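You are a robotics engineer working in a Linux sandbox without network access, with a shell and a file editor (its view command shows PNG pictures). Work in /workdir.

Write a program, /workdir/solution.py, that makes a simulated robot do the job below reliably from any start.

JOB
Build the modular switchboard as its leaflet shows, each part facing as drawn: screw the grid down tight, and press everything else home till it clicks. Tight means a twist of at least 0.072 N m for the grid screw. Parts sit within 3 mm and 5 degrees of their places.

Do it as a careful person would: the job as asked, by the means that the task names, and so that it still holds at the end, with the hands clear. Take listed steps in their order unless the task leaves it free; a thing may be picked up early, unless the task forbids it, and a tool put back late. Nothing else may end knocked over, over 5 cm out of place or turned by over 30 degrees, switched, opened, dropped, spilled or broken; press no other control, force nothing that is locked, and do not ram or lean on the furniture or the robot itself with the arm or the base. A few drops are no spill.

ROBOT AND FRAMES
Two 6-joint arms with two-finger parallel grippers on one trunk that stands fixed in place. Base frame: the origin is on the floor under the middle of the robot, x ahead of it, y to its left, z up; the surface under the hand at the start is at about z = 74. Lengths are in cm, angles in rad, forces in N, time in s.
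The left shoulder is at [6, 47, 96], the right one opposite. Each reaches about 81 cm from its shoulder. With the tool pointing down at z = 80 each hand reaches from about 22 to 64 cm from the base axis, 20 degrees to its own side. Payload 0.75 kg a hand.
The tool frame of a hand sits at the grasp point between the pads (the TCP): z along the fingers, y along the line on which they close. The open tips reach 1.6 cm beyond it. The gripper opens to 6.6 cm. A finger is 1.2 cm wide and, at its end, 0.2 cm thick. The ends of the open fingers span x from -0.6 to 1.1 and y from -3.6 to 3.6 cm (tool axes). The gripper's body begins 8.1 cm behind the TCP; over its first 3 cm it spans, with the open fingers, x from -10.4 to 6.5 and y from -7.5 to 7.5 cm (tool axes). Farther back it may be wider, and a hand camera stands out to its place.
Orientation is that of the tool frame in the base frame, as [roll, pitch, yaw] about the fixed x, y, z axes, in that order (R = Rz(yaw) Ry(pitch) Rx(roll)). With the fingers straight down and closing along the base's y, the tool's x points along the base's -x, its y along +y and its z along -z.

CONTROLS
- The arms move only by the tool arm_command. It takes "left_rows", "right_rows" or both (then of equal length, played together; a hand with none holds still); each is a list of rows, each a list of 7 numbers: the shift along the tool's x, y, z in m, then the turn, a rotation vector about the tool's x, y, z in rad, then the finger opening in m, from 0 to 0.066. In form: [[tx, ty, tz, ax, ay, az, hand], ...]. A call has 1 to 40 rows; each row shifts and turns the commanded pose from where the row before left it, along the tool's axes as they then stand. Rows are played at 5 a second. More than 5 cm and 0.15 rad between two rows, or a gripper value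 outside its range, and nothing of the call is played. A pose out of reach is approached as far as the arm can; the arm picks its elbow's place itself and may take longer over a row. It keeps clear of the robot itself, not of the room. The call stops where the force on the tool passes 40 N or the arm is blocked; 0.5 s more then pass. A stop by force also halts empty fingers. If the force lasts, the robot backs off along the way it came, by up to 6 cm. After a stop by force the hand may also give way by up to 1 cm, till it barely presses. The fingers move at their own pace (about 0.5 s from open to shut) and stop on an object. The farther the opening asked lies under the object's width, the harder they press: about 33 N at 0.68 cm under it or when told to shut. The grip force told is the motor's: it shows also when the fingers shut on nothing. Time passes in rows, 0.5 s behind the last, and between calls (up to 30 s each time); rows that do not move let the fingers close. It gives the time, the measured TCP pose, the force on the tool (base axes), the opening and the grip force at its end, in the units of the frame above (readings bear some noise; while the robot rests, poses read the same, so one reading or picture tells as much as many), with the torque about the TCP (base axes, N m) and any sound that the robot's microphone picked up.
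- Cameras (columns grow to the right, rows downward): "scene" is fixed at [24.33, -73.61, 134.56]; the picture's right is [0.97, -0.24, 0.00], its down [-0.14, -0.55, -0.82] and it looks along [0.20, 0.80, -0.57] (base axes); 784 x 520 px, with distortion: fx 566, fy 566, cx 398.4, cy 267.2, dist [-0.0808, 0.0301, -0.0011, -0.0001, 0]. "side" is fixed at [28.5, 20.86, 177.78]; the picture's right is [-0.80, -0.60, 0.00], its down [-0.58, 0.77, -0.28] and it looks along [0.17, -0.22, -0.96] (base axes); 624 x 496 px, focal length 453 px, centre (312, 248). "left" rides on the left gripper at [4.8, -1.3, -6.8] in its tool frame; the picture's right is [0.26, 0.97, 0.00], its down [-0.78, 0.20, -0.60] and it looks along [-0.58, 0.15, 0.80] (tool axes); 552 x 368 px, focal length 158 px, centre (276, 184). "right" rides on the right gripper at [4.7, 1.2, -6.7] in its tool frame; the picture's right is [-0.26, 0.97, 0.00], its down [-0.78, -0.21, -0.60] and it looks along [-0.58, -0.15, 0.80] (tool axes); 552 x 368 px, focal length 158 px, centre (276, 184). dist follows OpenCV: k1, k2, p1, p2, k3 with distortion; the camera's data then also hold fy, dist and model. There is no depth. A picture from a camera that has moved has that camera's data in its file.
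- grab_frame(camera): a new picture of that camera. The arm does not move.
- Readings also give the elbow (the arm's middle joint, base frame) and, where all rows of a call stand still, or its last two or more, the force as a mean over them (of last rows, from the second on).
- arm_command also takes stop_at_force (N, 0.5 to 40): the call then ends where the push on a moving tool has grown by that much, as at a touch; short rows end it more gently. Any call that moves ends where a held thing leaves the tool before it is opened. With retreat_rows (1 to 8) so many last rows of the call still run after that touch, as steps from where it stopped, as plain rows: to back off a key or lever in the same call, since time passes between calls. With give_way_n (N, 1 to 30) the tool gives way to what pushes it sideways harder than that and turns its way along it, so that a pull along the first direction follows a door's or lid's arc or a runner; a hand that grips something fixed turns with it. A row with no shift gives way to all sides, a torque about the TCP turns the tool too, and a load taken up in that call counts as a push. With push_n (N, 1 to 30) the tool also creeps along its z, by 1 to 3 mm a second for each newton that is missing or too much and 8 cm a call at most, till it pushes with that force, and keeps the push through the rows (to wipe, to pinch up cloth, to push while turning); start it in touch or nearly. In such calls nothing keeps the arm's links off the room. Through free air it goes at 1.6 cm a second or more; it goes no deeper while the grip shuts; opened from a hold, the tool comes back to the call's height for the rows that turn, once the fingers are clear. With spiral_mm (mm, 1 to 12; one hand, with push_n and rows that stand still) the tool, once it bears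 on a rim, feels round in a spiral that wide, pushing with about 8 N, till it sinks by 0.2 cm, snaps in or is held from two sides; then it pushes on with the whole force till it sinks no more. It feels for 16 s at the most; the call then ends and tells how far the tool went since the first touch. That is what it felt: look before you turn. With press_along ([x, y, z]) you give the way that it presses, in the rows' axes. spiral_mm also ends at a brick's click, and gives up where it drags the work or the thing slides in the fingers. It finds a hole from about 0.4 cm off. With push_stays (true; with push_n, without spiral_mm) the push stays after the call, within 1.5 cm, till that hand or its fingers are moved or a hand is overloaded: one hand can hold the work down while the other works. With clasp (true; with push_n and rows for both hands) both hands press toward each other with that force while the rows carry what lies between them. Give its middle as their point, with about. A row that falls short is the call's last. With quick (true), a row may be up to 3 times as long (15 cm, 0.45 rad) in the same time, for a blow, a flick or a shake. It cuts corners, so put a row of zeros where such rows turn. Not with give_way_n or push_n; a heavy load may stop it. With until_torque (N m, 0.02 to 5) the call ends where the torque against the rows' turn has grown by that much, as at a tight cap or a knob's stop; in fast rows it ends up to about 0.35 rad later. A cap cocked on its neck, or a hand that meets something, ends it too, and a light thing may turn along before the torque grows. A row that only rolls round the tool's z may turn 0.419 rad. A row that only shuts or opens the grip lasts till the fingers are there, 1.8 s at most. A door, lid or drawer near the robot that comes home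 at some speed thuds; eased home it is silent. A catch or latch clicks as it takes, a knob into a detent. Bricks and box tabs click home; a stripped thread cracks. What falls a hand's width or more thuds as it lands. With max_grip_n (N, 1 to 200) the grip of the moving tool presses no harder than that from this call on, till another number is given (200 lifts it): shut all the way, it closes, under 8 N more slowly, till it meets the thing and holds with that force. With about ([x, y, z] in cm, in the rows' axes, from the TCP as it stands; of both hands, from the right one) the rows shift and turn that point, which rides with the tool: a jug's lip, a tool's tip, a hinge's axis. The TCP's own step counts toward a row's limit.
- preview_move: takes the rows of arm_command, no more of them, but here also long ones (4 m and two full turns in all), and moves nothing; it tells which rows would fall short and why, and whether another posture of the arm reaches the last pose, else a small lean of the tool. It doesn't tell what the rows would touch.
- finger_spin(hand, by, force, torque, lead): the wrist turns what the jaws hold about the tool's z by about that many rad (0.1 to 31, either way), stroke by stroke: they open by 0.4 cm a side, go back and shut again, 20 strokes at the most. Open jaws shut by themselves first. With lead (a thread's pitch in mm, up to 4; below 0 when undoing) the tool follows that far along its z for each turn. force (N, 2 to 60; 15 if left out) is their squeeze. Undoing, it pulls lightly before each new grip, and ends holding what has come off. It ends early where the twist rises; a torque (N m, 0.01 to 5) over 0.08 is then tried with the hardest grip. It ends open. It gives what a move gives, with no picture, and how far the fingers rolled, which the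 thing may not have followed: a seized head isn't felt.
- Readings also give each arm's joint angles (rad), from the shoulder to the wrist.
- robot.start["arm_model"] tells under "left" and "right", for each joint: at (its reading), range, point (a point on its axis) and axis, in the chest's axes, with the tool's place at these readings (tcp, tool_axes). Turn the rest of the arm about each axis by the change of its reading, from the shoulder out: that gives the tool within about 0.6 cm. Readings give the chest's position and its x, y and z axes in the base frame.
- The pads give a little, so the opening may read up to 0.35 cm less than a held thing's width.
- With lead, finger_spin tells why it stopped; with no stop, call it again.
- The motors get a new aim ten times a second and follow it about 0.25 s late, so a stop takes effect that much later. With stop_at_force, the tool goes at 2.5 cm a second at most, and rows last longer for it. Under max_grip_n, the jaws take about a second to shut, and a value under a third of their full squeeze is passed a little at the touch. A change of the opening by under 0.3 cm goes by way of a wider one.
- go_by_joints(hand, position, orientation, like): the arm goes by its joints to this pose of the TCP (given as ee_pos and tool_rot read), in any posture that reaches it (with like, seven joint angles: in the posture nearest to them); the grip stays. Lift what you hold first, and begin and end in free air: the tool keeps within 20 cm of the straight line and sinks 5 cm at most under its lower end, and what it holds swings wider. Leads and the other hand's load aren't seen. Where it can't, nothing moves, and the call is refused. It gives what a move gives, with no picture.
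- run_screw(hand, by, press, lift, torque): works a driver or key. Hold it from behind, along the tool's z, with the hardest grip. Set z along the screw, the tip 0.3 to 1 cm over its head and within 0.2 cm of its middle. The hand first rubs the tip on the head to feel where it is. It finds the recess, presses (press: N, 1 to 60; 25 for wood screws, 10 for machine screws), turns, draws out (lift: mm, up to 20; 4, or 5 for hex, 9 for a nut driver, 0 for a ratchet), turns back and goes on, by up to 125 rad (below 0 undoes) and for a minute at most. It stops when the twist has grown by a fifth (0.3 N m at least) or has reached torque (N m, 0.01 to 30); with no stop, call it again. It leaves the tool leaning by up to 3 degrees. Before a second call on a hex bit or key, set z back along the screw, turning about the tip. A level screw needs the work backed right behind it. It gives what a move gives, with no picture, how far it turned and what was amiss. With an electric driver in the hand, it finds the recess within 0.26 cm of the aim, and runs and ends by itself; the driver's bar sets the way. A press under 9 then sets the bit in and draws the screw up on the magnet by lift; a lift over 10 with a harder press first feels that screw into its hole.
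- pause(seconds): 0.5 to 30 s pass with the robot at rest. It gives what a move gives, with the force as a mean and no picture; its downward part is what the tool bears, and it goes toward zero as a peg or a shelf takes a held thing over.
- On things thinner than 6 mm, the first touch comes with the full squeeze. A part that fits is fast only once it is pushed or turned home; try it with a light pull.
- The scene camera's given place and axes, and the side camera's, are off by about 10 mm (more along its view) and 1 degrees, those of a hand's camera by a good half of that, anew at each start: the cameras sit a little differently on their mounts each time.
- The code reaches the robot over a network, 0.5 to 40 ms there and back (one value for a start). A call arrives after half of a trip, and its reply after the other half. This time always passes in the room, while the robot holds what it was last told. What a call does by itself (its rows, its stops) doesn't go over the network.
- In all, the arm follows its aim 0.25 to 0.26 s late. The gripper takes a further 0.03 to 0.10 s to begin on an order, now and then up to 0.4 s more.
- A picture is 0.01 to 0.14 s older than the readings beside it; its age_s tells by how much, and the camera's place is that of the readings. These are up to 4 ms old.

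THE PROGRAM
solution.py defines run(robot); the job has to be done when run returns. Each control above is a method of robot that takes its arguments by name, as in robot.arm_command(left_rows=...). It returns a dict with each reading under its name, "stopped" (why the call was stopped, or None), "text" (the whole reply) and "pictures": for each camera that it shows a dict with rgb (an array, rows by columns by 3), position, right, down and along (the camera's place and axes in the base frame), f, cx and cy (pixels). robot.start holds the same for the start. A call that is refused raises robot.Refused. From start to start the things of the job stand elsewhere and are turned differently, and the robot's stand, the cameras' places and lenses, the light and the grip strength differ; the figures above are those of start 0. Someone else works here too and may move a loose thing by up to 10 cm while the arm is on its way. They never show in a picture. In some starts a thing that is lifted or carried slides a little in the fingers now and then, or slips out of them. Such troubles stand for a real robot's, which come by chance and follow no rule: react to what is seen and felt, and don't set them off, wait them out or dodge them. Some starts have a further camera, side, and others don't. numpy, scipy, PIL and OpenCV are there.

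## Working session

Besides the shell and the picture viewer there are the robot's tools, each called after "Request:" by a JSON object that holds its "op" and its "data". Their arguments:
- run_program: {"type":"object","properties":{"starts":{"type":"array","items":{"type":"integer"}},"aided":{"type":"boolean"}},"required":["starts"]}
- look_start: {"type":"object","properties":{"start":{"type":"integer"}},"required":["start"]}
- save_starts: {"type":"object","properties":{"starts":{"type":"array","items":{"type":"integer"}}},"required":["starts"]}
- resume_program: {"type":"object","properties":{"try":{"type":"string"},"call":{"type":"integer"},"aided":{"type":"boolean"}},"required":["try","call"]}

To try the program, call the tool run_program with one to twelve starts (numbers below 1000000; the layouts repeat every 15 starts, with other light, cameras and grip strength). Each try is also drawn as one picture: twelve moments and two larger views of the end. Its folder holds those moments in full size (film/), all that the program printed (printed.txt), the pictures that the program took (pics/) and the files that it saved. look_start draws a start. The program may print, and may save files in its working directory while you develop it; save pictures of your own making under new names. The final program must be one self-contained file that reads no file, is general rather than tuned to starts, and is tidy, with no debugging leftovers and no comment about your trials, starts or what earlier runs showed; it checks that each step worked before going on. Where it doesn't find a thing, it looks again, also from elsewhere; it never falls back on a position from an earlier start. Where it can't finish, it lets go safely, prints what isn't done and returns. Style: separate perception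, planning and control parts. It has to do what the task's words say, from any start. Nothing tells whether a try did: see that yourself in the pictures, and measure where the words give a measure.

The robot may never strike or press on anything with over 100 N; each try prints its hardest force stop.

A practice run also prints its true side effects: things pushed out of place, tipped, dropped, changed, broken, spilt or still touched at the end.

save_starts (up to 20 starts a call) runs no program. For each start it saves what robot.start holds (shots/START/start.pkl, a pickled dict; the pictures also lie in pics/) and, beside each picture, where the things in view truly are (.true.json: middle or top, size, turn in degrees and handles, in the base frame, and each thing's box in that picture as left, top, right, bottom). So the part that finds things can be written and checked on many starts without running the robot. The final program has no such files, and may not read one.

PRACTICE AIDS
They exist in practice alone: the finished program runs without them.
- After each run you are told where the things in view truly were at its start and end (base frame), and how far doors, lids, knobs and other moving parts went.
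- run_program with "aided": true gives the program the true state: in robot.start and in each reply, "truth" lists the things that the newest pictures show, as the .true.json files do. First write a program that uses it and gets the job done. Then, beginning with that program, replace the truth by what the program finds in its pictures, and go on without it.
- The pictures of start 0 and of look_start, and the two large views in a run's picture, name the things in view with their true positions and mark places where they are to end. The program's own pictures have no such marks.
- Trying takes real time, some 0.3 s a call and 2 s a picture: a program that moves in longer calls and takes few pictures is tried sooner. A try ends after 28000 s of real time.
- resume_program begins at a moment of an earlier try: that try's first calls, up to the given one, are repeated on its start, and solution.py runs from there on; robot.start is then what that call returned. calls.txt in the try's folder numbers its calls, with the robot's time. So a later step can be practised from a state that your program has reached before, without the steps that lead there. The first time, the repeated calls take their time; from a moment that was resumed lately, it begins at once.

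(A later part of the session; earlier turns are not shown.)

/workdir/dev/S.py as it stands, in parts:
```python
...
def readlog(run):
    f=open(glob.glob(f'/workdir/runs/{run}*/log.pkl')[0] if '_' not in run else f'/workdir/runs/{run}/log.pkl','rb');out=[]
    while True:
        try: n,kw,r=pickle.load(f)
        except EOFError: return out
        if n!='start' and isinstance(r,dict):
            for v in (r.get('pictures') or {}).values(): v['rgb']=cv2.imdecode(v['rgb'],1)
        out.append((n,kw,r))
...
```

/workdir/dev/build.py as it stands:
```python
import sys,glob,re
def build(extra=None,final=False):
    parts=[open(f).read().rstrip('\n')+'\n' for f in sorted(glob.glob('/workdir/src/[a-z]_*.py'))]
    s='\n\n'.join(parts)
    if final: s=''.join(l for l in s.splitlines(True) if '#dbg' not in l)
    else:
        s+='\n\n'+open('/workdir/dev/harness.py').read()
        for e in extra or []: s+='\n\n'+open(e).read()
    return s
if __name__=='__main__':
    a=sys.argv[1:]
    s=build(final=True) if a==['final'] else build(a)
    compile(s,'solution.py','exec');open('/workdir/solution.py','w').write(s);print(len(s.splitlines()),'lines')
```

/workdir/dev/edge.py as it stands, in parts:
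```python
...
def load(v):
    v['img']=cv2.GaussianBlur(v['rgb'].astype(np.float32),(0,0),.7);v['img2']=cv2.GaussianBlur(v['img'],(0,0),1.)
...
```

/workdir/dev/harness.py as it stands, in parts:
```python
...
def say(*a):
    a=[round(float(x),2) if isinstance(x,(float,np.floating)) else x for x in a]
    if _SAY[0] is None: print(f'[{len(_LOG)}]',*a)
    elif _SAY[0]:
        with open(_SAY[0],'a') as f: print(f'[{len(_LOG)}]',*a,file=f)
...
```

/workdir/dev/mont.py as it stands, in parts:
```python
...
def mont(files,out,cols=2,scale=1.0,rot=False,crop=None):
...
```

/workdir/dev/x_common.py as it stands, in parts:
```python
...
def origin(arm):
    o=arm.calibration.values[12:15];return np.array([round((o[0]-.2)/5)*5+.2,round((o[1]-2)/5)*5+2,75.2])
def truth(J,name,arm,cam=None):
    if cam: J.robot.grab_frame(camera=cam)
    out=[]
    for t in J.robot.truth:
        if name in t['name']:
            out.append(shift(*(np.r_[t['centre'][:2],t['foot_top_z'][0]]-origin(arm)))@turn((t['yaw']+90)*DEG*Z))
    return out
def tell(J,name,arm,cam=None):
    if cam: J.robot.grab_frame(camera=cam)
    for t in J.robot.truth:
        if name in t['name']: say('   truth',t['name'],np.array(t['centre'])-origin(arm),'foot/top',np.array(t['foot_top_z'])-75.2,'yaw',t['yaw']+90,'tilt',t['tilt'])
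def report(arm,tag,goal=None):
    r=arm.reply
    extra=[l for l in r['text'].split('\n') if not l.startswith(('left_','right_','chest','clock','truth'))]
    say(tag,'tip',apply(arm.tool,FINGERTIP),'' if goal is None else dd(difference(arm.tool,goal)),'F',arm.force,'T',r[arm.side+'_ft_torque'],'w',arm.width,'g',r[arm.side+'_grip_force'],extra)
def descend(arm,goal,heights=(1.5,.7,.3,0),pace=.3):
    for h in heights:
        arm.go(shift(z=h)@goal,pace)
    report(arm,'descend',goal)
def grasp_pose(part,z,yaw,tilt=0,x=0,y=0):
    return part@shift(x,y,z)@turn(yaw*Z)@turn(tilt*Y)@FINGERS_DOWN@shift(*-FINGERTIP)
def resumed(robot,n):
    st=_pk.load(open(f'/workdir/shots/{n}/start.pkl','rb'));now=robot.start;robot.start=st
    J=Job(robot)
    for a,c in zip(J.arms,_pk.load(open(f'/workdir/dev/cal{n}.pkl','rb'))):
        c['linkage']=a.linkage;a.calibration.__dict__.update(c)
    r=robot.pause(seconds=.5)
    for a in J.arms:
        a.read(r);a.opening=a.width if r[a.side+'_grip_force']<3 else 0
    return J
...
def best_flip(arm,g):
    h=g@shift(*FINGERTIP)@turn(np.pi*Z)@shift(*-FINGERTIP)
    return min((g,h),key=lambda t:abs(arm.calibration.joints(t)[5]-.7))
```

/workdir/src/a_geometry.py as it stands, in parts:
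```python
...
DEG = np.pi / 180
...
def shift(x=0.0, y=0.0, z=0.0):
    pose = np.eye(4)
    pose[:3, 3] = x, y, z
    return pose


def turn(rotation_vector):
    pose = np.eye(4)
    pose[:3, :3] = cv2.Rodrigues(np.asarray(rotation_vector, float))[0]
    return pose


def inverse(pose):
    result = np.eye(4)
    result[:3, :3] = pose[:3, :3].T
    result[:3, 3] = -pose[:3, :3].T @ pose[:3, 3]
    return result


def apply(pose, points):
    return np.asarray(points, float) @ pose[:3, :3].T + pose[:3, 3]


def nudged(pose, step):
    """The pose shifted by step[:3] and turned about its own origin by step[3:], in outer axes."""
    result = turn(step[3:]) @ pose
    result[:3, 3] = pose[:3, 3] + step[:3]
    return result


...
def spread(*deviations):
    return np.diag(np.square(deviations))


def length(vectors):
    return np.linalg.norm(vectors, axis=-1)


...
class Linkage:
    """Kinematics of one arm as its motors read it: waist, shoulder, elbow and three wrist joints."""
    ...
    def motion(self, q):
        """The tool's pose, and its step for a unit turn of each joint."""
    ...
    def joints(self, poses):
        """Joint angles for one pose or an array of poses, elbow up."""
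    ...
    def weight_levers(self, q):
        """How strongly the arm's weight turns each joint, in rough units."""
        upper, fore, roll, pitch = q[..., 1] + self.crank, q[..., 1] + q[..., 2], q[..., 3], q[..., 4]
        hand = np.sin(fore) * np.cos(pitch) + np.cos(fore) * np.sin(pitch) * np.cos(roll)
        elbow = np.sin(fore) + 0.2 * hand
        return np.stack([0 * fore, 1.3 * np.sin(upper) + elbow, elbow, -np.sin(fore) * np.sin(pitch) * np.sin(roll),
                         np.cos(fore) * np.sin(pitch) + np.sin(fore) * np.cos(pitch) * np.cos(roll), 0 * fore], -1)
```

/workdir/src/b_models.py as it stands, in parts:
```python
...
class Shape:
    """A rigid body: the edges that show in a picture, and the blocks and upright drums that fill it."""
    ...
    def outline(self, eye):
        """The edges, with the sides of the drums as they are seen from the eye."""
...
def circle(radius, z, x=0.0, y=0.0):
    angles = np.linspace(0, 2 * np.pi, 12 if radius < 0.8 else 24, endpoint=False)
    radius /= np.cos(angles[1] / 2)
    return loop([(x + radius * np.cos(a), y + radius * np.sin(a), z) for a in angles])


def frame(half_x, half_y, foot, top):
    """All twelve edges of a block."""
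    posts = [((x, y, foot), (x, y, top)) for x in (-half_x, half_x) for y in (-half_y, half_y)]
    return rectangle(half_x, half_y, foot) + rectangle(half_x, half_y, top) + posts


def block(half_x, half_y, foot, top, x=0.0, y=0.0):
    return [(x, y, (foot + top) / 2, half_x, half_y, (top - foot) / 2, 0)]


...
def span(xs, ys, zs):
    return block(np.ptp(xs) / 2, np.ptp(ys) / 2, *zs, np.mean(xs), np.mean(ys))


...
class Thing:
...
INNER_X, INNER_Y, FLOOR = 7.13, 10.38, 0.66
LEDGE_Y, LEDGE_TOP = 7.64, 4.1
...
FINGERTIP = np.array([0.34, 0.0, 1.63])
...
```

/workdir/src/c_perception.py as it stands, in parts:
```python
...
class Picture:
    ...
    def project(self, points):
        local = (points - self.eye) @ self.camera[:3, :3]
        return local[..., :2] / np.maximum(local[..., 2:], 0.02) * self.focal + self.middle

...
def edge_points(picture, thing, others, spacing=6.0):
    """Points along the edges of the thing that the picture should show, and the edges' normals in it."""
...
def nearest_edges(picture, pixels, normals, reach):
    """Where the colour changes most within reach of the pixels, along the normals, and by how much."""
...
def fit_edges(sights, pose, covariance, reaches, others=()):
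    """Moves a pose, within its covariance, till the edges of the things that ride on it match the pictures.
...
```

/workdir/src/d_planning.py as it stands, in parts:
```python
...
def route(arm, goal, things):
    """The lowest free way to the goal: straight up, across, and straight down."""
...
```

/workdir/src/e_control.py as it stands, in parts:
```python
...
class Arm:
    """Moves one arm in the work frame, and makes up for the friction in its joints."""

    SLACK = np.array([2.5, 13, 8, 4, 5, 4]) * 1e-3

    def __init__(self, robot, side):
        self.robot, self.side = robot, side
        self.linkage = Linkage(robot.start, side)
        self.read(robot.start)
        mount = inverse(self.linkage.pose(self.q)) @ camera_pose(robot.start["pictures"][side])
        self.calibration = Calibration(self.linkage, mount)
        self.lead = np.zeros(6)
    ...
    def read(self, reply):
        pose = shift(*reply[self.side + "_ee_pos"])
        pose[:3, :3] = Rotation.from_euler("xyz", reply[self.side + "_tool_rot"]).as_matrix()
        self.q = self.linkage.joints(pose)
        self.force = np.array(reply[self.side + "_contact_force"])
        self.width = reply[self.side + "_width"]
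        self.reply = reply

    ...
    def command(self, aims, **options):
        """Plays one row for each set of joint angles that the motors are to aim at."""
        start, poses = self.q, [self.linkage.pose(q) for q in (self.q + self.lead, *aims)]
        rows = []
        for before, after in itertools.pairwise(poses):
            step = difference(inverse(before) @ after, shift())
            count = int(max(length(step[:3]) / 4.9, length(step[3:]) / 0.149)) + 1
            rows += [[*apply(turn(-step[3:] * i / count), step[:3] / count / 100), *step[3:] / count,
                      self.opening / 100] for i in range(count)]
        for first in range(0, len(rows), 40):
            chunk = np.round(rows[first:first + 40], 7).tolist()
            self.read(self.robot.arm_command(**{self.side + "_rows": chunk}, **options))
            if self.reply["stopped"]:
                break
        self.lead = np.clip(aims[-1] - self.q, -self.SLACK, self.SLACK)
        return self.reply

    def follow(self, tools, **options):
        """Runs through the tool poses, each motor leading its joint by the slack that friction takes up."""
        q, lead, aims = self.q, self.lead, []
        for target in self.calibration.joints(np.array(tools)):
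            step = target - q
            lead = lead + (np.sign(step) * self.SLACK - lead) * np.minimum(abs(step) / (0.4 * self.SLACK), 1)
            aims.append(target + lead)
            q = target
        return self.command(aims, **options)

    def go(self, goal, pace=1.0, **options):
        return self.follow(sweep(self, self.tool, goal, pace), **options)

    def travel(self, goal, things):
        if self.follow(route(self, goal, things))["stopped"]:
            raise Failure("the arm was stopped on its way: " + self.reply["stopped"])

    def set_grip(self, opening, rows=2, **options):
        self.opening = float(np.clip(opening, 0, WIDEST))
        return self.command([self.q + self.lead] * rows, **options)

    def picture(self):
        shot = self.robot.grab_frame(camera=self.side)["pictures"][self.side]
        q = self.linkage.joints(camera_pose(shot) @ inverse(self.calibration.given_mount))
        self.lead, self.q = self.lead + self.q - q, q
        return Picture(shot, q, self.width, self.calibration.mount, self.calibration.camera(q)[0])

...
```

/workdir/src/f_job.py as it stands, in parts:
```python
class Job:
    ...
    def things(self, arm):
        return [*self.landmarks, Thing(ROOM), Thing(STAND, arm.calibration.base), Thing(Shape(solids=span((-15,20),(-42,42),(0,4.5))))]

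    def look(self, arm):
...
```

View /workdir/v/m.png

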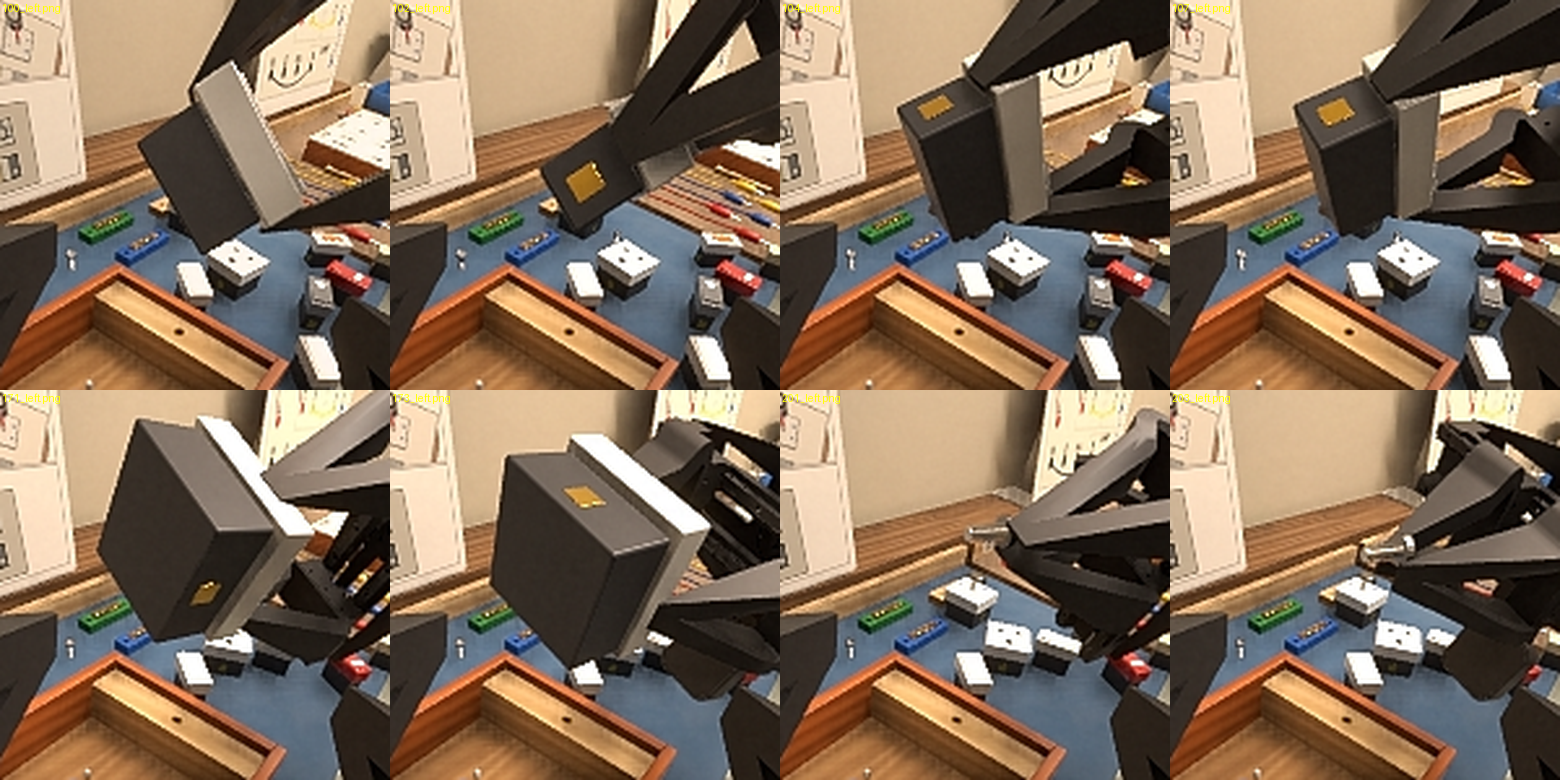

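```bash
cd /workdir && cat > dev/t3.py <<'E'
from dev.S import *
for run in ('005_start0','005_start5','005_start1'):
    LG=pickle.load(open(f'runs/{run}/log.pkl','rb'));st=pickle.load(open(f'shots/{run[9:]}/start.pkl','rb'))
    rows={'left':[],'right':[]}
    for (t,r),(t2,r2) in zip(LG,LG[1:]):
        if 'qc' in r and t2=='look': rows[list(r2['pictures'])[0]].append(r) if list(r2['pictures'])[0] in rows else 0
    for side,R in rows.items():
        L=Linkage(st,side)
        q=np.array([L.joints(P4(r[side+'_ee_pos'],Rotation.from_euler('xyz',r[side+'_tool_rot']).as_matrix())) for r in R]);qc=np.array([r['qc'] for r in R])
        tau=np.array([L.motion(a)[1].T@np.r_[np.array(r[side+'_contact_force'])/100,r[side+'_ft_torque']] for a,r in zip(q,R)])
        lead=(qc-q)[1:]*1e3;dq=np.diff(q,axis=0);g=L.weight_levers(q)[1:];tau=tau[1:]
        print(run,side)
        for j in range(6):
            m=abs(dq[:,j])>.05
            A=np.c_[np.sign(dq[m,j]),np.ones(m.sum()),g[m,j]];c=np.linalg.lstsq(A,lead[m,j])[0];r1=np.std(A@c-lead[m,j])
            ct=np.linalg.lstsq(A,tau[m,j])[0];rt=np.std(A@ct-tau[m,j])
            A=np.c_[tau[:,j],np.ones(len(g)),g[:,j]];c2=np.linalg.lstsq(A,lead[:,j])[0];r2=np.std(A@c2-lead[:,j])
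            print('  j',j,'lead~sign,1,g',c,round(r1,1),' tau~',ct,round(rt,2),' lead~tau,1,g',c2,round(r2,1))
E
python3 -m dev.t3
```

```text
005_start0 left
  j 0 lead~sign,1,g [-0.08  2.22  0.  ] 1.8  tau~ [-0.03 -0.14  0.  ] 0.37  lead~tau,1,g [-1.49  2.07  0.  ] 1.7
  j 1 lead~sign,1,g [  9.18  26.51 -16.02] 9.9  tau~ [-0.22 -1.01  0.29] 0.73  lead~tau,1,g [-8.83 -3.78 -0.65] 10.0
  j 2 lead~sign,1,g [ -0.18 -34.36  49.64] 8.1  tau~ [-0.54 -1.02  0.38] 0.95  lead~tau,1,g [ -2.67 -45.54  59.84] 7.5
  j 3 lead~sign,1,g [ -0.27 -11.21 -20.64] 5.6  tau~ [-0.01 -0.03 -0.09] 0.09  lead~tau,1,g [ -1.72 -11.59 -20.56] 5.8
  j 4 lead~sign,1,g [-0.31 -9.44 -5.21] 5.9  tau~ [ 0.33 -0.17  1.04] 0.8  lead~tau,1,g [ 0.28 -9.15 -5.79] 5.9
  j 5 lead~sign,1,g [2.82 2.82 0.  ] 6.2  tau~ [-0. -0.  0.] 0.02  lead~tau,1,g [-12.79   6.39   0.  ] 6.1
005_start0 right
  j 0 lead~sign,1,g [0.18 0.26 0.  ] 1.9  tau~ [-0.07  0.01  0.  ] 0.35  lead~tau,1,g [-0.73  0.26  0.  ] 1.9
  j 1 lead~sign,1,g [  6.21  23.27 -14.05] 11.3  tau~ [-0.02 -0.87  0.18] 0.95  lead~tau,1,g [-6.49 -3.91 -1.17] 10.5
  j 2 lead~sign,1,g [  2.   -33.34  50.08] 8.9  tau~ [-0.71 -5.04  4.73] 1.23  lead~tau,1,g [ -2.56 -44.62  60.53] 8.2
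  j 3 lead~sign,1,g [ 1.85 -3.78 -9.01] 4.8  tau~ [-0.02  0.02 -0.08] 0.12  lead~tau,1,g [ -1.29  -3.83 -14.69] 4.9
  j 4 lead~sign,1,g [ -0.31  -9.94 -13.61] 5.7  tau~ [ 0.54 -0.19  2.07] 0.9  lead~tau,1,g [ -0.4   -9.88 -12.3 ] 5.9
  j 5 lead~sign,1,g [0.61 0.61 0.  ] 5.0  tau~ [-0. -0.  0.] 0.03  lead~tau,1,g [30.86  1.08  0.  ] 4.6
005_start5 left
  j 0 lead~sign,1,g [1.32 0.07 0.  ] 3.2  tau~ [ 0.01 -0.01  0.  ] 0.24  lead~tau,1,g [0.18 0.16 0.  ] 3.4
  j 1 lead~sign,1,g [ 5.91 17.3  -9.46] 9.9  tau~ [-0.13 -0.52  0.11] 0.65  lead~tau,1,g [-7.48 -1.45  1.54] 9.6
  j 2 lead~sign,1,g [1.33 6.58 0.17] 10.9  tau~ [-0.67 -0.79  0.58] 0.89  lead~tau,1,g [-5.31 -6.21 11.79] 9.4
  j 3 lead~sign,1,g [  0.51 -10.07  -2.11] 9.3  tau~ [-0.01  0.01 -0.28] 0.11  lead~tau,1,g [-10.04  -9.49  -3.19] 9.3
  j 4 lead~sign,1,g [ 3.21 -3.07  5.84] 8.8  tau~ [ 0.07 -0.06 -1.07] 0.62  lead~tau,1,g [-0.3  -3.02  0.72] 9.0
  j 5 lead~sign,1,g [4.23 4.23 0.  ] 9.2  tau~ [0. 0. 0.] 0.02  lead~tau,1,g [28.24  7.43  0.  ] 8.5
005_start5 right
  j 0 lead~sign,1,g [ 0.21 -0.04  0.  ] 3.0  tau~ [-0.02  0.01  0.  ] 0.3  lead~tau,1,g [-0.54 -0.41  0.  ] 3.1
  j 1 lead~sign,1,g [  7.12  24.49 -15.75] 10.0  tau~ [ 0.09  0.1  -0.37] 0.79  lead~tau,1,g [-6.05 -8.05  0.72] 10.0
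  j 2 lead~sign,1,g [  3.12 -22.9   37.29] 9.7  tau~ [-0.87  1.65 -2.33] 1.12  lead~tau,1,g [ -3.64 -17.98  30.03] 8.6
  j 3 lead~sign,1,g [ 2.13 -4.68 -3.77] 5.1  tau~ [-0.03 -0.02 -0.36] 0.11  lead~tau,1,g [ -6.57  -5.11 -12.76] 5.3
  j 4 lead~sign,1,g [ 1.63 -4.57  0.42] 7.1  tau~ [ 0.22 -0.16  0.39] 0.89  lead~tau,1,g [-0.3  -5.07 -0.98] 7.3
  j 5 lead~sign,1,g [0.56 0.56 0.  ] 4.5  tau~ [-0. -0.  0.] 0.02  lead~tau,1,g [28.89  1.55  0.  ] 4.5
005_start1 left
  j 0 lead~sign,1,g [0.55 3.22 0.  ] 3.6  tau~ [ 0.01 -0.05  0.  ] 0.26  lead~tau,1,g [-2.69  2.93  0.  ] 3.5
  j 1 lead~sign,1,g [ 5.2  10.73 -3.87] 7.5  tau~ [ 0.01 -0.27 -0.07] 0.64  lead~tau,1,g [-8.29  2.95 -1.18] 11.1
  j 2 lead~sign,1,g [ 3.32 -9.38 17.52] 12.5  tau~ [-0.48 -2.54  2.67] 0.84  lead~tau,1,g [ -6.4  -14.08  20.15] 11.1
  j 3 lead~sign,1,g [ 3.37 -7.86 23.19] 8.1  tau~ [-0.    0.    0.07] 0.1  lead~tau,1,g [-16.25  -7.98   6.15] 7.8
  j 4 lead~sign,1,g [ 2.56 -5.68 -6.07] 7.9  tau~ [ 0.1   0.13 -1.3 ] 0.56  lead~tau,1,g [ 4.07 -5.63 -4.48] 8.0
  j 5 lead~sign,1,g [3.54 3.54 0.  ] 5.6  tau~ [-0. -0.  0.] 0.02  lead~tau,1,g [28.99  8.26  0.  ] 8.1
005_start1 right
  j 0 lead~sign,1,g [ 1.72 -0.65  0.  ] 2.5  tau~ [ 0.04 -0.03  0.  ] 0.31  lead~tau,1,g [-0.03 -0.68  0.  ] 3.2
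  j 1 lead~sign,1,g [  2.6   24.63 -13.32] 8.9  tau~ [ 0.23  0.98 -0.93] 0.64  lead~tau,1,g [ -4.61  16.64 -10.3 ] 9.1
  j 2 lead~sign,1,g [  3.03 -32.7   44.65] 10.2  tau~ [-0.91  3.35 -4.19] 1.03  lead~tau,1,g [ -5.21 -25.86  34.58] 8.1
  j 3 lead~sign,1,g [ 3.75  3.2  -2.69] 4.4  tau~ [-0.03 -0.02 -0.22] 0.1  lead~tau,1,g [ -5.71   3.04 -17.11] 5.3
  j 4 lead~sign,1,g [ 2.65 -7.68 -7.55] 7.2  tau~ [ 0.27 -0.01 -0.12] 0.77  lead~tau,1,g [  0.66  -8.   -12.78] 7.4
  j 5 lead~sign,1,g [-0.15 -0.15  0.  ] 5.3  tau~ [-0. -0.  0.] 0.03  lead~tau,1,g [34.08 -0.28  0.  ] 5.1
```

```bash
cd /workdir && cat >> dev/S.py <<'E'
exec(open('/workdir/dev/x_common.py').read())
class Stub:
    def __init__(s,st): s.start=st
def replay(run,n,cal=None):
    """pictures of a run with the calibration applied; each has .other (tool of the other arm), .truth, .call"""
    st=pickle.load(open(f'/workdir/shots/{n}/start.pkl','rb'));A={s:Arm(Stub(st),s) for s in('left','right')};out=[]
    for a,c in zip(A.values(),pickle.load(open(cal or f'/workdir/dev/cal{n}.pkl','rb'))):
        c['linkage']=a.linkage;a.calibration.__dict__.update(c)
    for i,(name,kw,r) in enumerate(readlog(run)):
        if isinstance(r,str): continue
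        if name!='grab_frame':
            for a in A.values(): a.read(r)
        elif kw['camera'] in A:
            a=A[kw['camera']];a.robot.grab_frame=lambda camera:r
            p=a.picture();p.side=a.side;p.call=i;p.raw=r['pictures'][a.side]['rgb'];p.truth=r.get('truth');p.origin=origin(a);p.other=A['left' if a.side=='right' else 'right'].tool;out.append(p)
    return out
def fitdims(make,dims,groups,reaches=(3,2,2),sig=.15):
    """groups: list of [pictures,pose,cov,others]"""
    from scipy.optimize import least_squares
    keys=list(dims);x0=np.array([dims[k] for k in keys],float);x=x0.copy()
    for reach in reaches:
        O=[];sh=make(**dict(zip(keys,x)))
        for gi,g in enumerate(groups):
            for p in g[0]:
                t=Thing(sh,g[1]);pts,nr=edge_points(p,t,g[3],3)
                if not len(pts): continue
                px,st=nearest_edges(p,p.project(pts),nr,reach);eye=apply(inverse(g[1]),p.eye)
                E=sh.outline(eye);loc=apply(inverse(g[1]),pts);d=E[:,1]-E[:,0]
                fr=np.clip(((loc[:,None]-E[:,0])*d).sum(-1)/(d*d).sum(-1),0,1);idx=length(loc[:,None]-E[:,0]-fr[...,None]*d).argmin(1)
                m=st>6;O.append((gi,p,eye,idx[m],fr[np.arange(len(idx)),idx][m,None],px[m],nr[m]))
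        def res(v):
            sh=make(**dict(zip(keys,v[:len(keys)])));st=v[len(keys):].reshape(-1,6);o=[(v[:len(keys)]-x0)/sig*.3]
            for gi,p,eye,idx,fr,px,nr in O:
                E=sh.outline(eye);o.append(((p.project(apply(nudged(groups[gi][1],st[gi]),E[idx,0]*(1-fr)+E[idx,1]*fr))-px)*nr).sum(1))
            return np.concatenate(o+[s/np.sqrt(np.diag(g[2])) for s,g in zip(st,groups)])
        s=least_squares(res,np.r_[x,np.zeros(6*len(groups))],loss='cauchy',f_scale=.4,max_nfev=8);x=s.x[:len(keys)]
        for g,st in zip(groups,s.x[len(keys):].reshape(-1,6)): g[1]=nudged(g[1],st)
    print({k:round(float(v),2) for k,v in zip(keys,x)},np.median(abs(s.fun)).round(2))
    return make(**dict(zip(keys,x)))
def zoom(pic,things,centre,half=45,sc=4,others=(),gamma=1):
    u=pic.project(np.array(centre,float));M=np.array([[sc,0,(half-u[0])*sc],[0,sc,(half-u[1])*sc]])
    im=cv2.warpAffine(getattr(pic,'raw',None) if hasattr(pic,'raw') else np.clip(pic.rgb,0,255).astype(np.uint8),M,(int(2*half*sc),int(2*half*sc)),flags=cv2.INTER_CUBIC)
    if gamma!=1: im=(255*(im/255.)**gamma).astype(np.uint8)
    for t in things:
        for v in pic.project(edge_points(pic,t,[o for o in (*things,*others) if o is not t],3)[0]): cv2.circle(im,tuple(np.round((M@[*v,1])*16).astype(int)),14,(0,255,255),-1,cv2.LINE_AA,4)
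    return im
E
cat > dev/t4.py <<'E'
from dev.S import *
PP=replay('008_start1',1);print([(p.call,p.side[0]) for p in PP])
P={p.call:p for p in PP}
def mod(hy,top):
    return lambda bx,by,cz,cy,tz: Shape(frame(bx,by,0,cz)+frame(2.25,cy,cz,tz),block(bx,by,0,cz)+block(2.25,cy,cz,tz))
ims=[]
for calls,grip,part,d in (((17,19,21,23),13,shift(-.2,-29.4),dict(bx=1.95,by=.95,cz=2.45,cy=1.11,tz=3.45)),((79,81),71,shift(11.4,-28.8)@turn(DEG*Z),dict(bx=1.95,by=2.07,cz=2.6,cy=2.24,tz=3.5))):
    held=inverse(P[grip].tool)@part;G=[];mk=mod(0,0)
    for c in calls:
        f=fit_edges([(P[c],[Thing(mk(**d))])],P[c].other@held,spread(.4,.4,.15,.03,.03,.03),(8,5,3,2));G.append([[P[c]],f.pose,spread(.3,.3,.3,.05,.05,.05),[]])
    sh=fitdims(mk,d,G)
    ims+=[zoom(g[0][0],[Thing(sh,g[1])],apply(g[1],[0,0,1.7])) for g in G]
ims+=[zoom(P[c],[],apply(P[c].tool,FINGERTIP),60,3) for c in (15,101)]
mont(ims,'v/m.png',4)
E
python3 -m dev.t4
```

```text
[(4, 'r'), (6, 'r'), (11, 'r'), (13, 'r'), (15, 'r'), (17, 'l'), (19, 'l'), (21, 'l'), (23, 'l'), (34, 'r'), (36, 'r'), (41, 'r'), (43, 'r'), (45, 'r'), (47, 'l'), (49, 'l'), (51, 'l'), (53, 'l'), (62, 'r'), (64, 'r'), (69, 'r'), (71, 'r'), (73, 'r'), (75, 'l'), (77, 'l'), (79, 'l'), (81, 'l'), (90, 'r'), (92, 'r'), (97, 'r'), (99, 'r'), (101, 'r'), (103, 'l'), (105, 'l'), (107, 'l'), (109, 'l'), (118, 'l'), (120, 'l'), (122, 'l'), (124, 'l'), (126, 'l'), (128, 'l'), (130, 'l')]
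{'bx': 1.96, 'by': 0.9, 'cz': 2.25, 'cy': 1.05, 'tz': 3.42} 0.19
{'bx': 2.05, 'by': 2.16, 'cz': 2.75, 'cy': 2.17, 'tz': 4.03} 0.23
```

View /workdir/v/m.png

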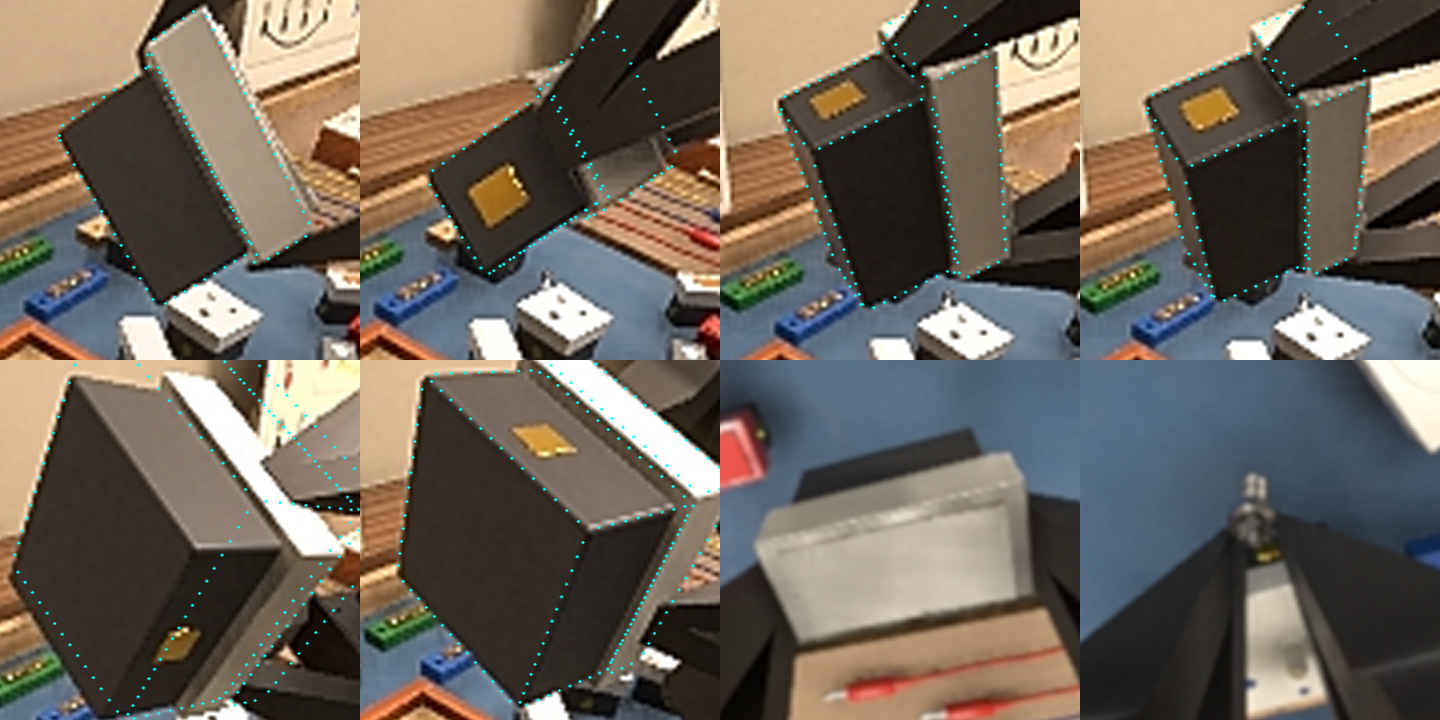

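```bash
cd /workdir && python3 - <<'E'
s=open('src/e_control.py').read()
a=s.index('    def follow(');b=s.index('    def go(')
s=s[:a]+'''    def follow(self, tools, keep_lead=True, **options):
        """Runs through the tool poses; the motors keep the lead that they have over the joints, or drop it."""
        return self.command(self.calibration.joints(np.array(tools)) + self.lead * keep_lead, **options)

'''+s[b:]
s=s.replace("SLACK = np.array([2.5, 13, 8, 4, 5, 4]) * 1e-3","SLACK = 0.08")
s=s.replace("self.follow(route(self, goal, things))","self.follow(route(self, goal, things), False)")
s=s.replace('''        self.lead = np.clip(aims[-1] - self.q, -self.SLACK, self.SLACK)
''','''        kept_aim = not self.reply["stopped"] and "push_n" not in options
        self.lead = np.clip(aims[-1] - self.q, -self.SLACK, self.SLACK) * kept_aim
''')
open('src/e_control.py','w').write(s)
s=open('dev/x_common.py').read()
s=s.replace("'truth'))]","'truth','stops so')) and 'joints allow' not in l]")
open('dev/x_common.py','w').write(s)
E
cat >> dev/x_common.py <<'E'
def pick(J,arm,g,w,name,**kw):
    arm.opening=w
    arm.travel(shift(z=7)@g,J.things(arm)[:-1]+[Thing(Shape(solids=span((-15,20),(-42,42),(0,3.5))))]);J.look(arm)
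    arm.go(shift(z=3)@g,.5);J.look(arm)
    descend(arm,g)
    arm.set_grip(0,4,**kw);report(arm,'grip');t=arm.tool;arm.picture()
    arm.go(shift(z=8)@g,.5);arm.picture()
    return t
def over(J,arm,g,h=7):
    arm.travel(shift(z=h)@g,J.things(arm)[:-1]+[Thing(Shape(solids=span((-15,20),(-42,42),(0,3.5))))])
E
cat > dev/x3.py <<'E'
def experiment(robot):
    J=resumed(robot,1);L,R=J.arms
    for name,x,gx,off in (('green',57.2,-3,0),('blue',52.2,3,.2)):
        part=shift(x-40.2,-20.5);g=best_flip(R,grasp_pose(part,.55,90*DEG))
        held=inverse(pick(J,R,g,3.2,name))@part;say('held',held[:3,3]);held[1,3]=0
        g=shift(gx+off,off,FLOOR)@inverse(held);say('goal tip',apply(g,FINGERTIP))
        over(J,R,g);J.look(R);descend(R,shift(z=1.2)@g,(2,1,.5,.2,0));J.look(R);tell(J,name,R)
        if not off:
            for i in range(14):
                R.go(shift(z=-.2)@R.tool,.1);report(R,'down')
                if R.force[2]>25: break
        else:
            R.set_grip(0,2,push_n=15,spiral_mm=5);report(R,'spiral',g)
        R.picture();tell(J,name,R)
        R.set_grip(2.8,3);report(R,'open');R.go(shift(z=2)@R.tool,.3);report(R,'up2');R.go(shift(z=8)@g,.5);J.look(R);tell(J,name,R)
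    part=shift(-4,27,2.2);g=best_flip(L,grasp_pose(part,-.3,90*DEG,y=1.125));name='module grid'
    held=inverse(pick(J,L,g,4.2,name))@part;say('held',held[:3,3]);held[1,3]=0;tell(J,name,L)
    g=shift(0,0,LEDGE_TOP)@inverse(held);say('goal tip',apply(g,FINGERTIP))
    over(J,L,g,5);L.picture();descend(L,shift(z=1.4)@g,(2,1,.5,.2,0));L.picture();tell(J,name,L)
    for i in range(14):
        L.go(shift(z=-.2)@L.tool,.1);report(L,'down')
        if L.force[2]>15: break
    L.picture();tell(J,name,L)
    L.set_grip(4,3);report(L,'open');L.go(shift(z=8)@g,.5);L.picture();tell(J,name,L)
    L.go(L.rest)
E
python3 dev/build.py dev/x_common.py dev/x3.py; cat > dev/last.sh <<'E'
d=$(ls -d /workdir/runs/* | tail -1); echo $d; grep -v -E "${1:- look }" $d/say.txt | cut -c1-${2:-330}
E
```

```text
919 lines
```

Request:
{"op": "resume_program", "data": {"try": "007_start1", "call": 64, "aided": true}}

```text
start 1: the program ran to its end; ended at 117 s after 1 calls; force stops 0; side effects: none; picture: runs/009_start1/film.png
truly, at the start (base frame, cm): grey module grid middle [36.2, 29.0, 77.6], turned -90.0 degrees; blue neutral bar middle [52.2, -18.5, 75.9], turned -90.0 degrees; green earth bar middle [57.2, -18.5, 75.9], turned -90.0 degrees; grid screw middle [46.6, -26.8, 76.1], turned 159.0 degrees; grid screw middle [54.9, -10.8, 76.1], turned 31.0 degrees; amber indicator module middle [36.4, -33.0, 76.9], turned 134.0 degrees; white rocker switch middle [30.6, -13.4, 76.9], turned -138.0 degrees; white rocker switch middle [40.0, -27.4, 76.9], turned -90.0 degrees; white rocker switch middle [26.7, -6.2, 75.7], turned -2.0 degrees; fan regulator middle [51.6, -26.8, 77.4], turned -89.0 degrees; red power switch middle [32.5, -27.4, 76.9],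 turned -90.0 degrees; socket module middle [42.3, -20.7, 76.9], turned -10.0 degrees; cream blank module middle [29.3, -36.9, 76.9], turned 103.0 degrees; white rocker switch middle [43.4, -14.3, 76.9], turned -132.0 degrees; grey bell push middle [33.8, -22.0, 76.9], turned 25.0 degrees; white cover plate middle [51.8, 29.0, 77.7], turned -90.0 degrees
truly, at the end (base frame, cm): grey module grid middle [36.2, 29.0, 77.6], turned -90.0 degrees; blue neutral bar middle [52.2, -18.5, 75.9], turned -90.0 degrees; green earth bar middle [57.2, -18.5, 75.9], turned -90.0 degrees; grid screw middle [46.6, -26.8, 76.1], turned 159.0 degrees; grid screw middle [54.9, -10.8, 76.1], turned 31.0 degrees; amber indicator module middle [36.4, -33.0, 76.9], turned 134.0 degrees; white rocker switch middle [30.6, -13.4, 76.9], turned -138.0 degrees; white rocker switch middle [40.0, -27.4, 76.9], turned -90.0 degrees; white rocker switch middle [26.7, -6.2, 75.7], turned -2.0 degrees; fan regulator middle [51.6, -26.8, 77.4], turned -89.0 degrees; red power switch middle [32.5, -27.4, 76.9], turned -90.0 degrees; socket module middle [42.3, -20.7, 76.9], turned -10.0 degrees; cream blank module middle [29.3, -36.9, 76.9], turned 103.0 degrees; white rocker switch middle [43.4, -14.3, 76.9], turned -132.0 degrees; grey bell push middle [33.8, -22.0, 76.9], turned 25.0 degrees; white cover plate middle [51.8, 29.0, 77.7], turned -90.0 degrees
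]=0
                 ~~~~^^^^^^^^^^^^^^^^
  File "solution.py", line 885, in pick
    arm.travel(shift(z=7)@g,J.things(arm)[:-1]+[Thing(Shape(solids=span((-15,20),(-42,42),(0,3.5))))]);J.look(arm)
    ~~~~~~~~~~^^^^^^^^^^^^^^^^^^^^^^^^^^^^^^^^^^^^^^^^^^^^^^^^^^^^^^^^^^^^^^^^^^^^^^^^^^^^^^^^^^^^^^^^
  File "solution.py", line 732, in travel
    if self.follow(route(self, goal, things), False)["stopped"]:
                   ~~~~~^^^^^^^^^^^^^^^^^^^^
  File "solution.py", line 647, in route
    raise Failure("there is no free way for the arm")
<run_path>.Failure: there is no free way for the arm
```

```bash
cd /workdir && sh dev/last.sh
```

```text
/workdir/runs/009_start1
[1] Traceback (most recent call last):
  File "solution.py", line 835, in run
    try: globals().get('experiment',_run)(Recorder(robot))
         ~~~~~~~~~~~~~~~~~~~~~~~~~~~~~~~~^^^^^^^^^^^^^^^^^
  File "solution.py", line 899, in experiment
    held=inverse(pick(J,R,g,3.2,name))@part;say('held',held[:3,3]);held[1,3]=0
                 ~~~~^^^^^^^^^^^^^^^^
  File "solution.py", line 885, in pick
    arm.travel(shift(z=7)@g,J.things(arm)[:-1]+[Thing(Shape(solids=span((-15,20),(-42,42),(0,3.5))))]);J.look(arm)
    ~~~~~~~~~~^^^^^^^^^^^^^^^^^^^^^^^^^^^^^^^^^^^^^^^^^^^^^^^^^^^^^^^^^^^^^^^^^^^^^^^^^^^^^^^^^^^^^^^^
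  File "solution.py", line 732, in travel
    if self.follow(route(self, goal, things), False)["stopped"]:
                   ~~~~~^^^^^^^^^^^^^^^^^^^^
  File "solution.py", line 647, in route
    raise Failure("there is no free way for the arm")
<run_path>.Failure: there is no free way for the arm

[1] real 0.93 cpu 0.27
```

```bash
cd /workdir && cat > dev/t5.py <<'E'
from dev.S import *
PP=replay('008_start1',1);P={p.call:p for p in PP};ims=[]
m=P[101].mount
def fr(xs,ys,zs): return list(np.array(frame(np.ptp(xs)/2,np.ptp(ys)/2,*zs))+[np.mean(xs),np.mean(ys),0])
sh=Shape(fr((-3.5,3),(-5.3,5.3),(-11,-8.1))+fr((-10.4,-6),(-2.3,2.3),(-13.5,-9))+fr((4,6.5),(0,3),(-9,-6.5)))
for c in range(118,130,2):
    p=P[c];ims.append(zoom(p,[Thing(sh,p.other)],apply(p.other,[0,0,-8]),105,2.5,gamma=.6))
mont(ims,'v/m.png',3)
E
python3 -m dev.t5
```

```text
(no output)
```

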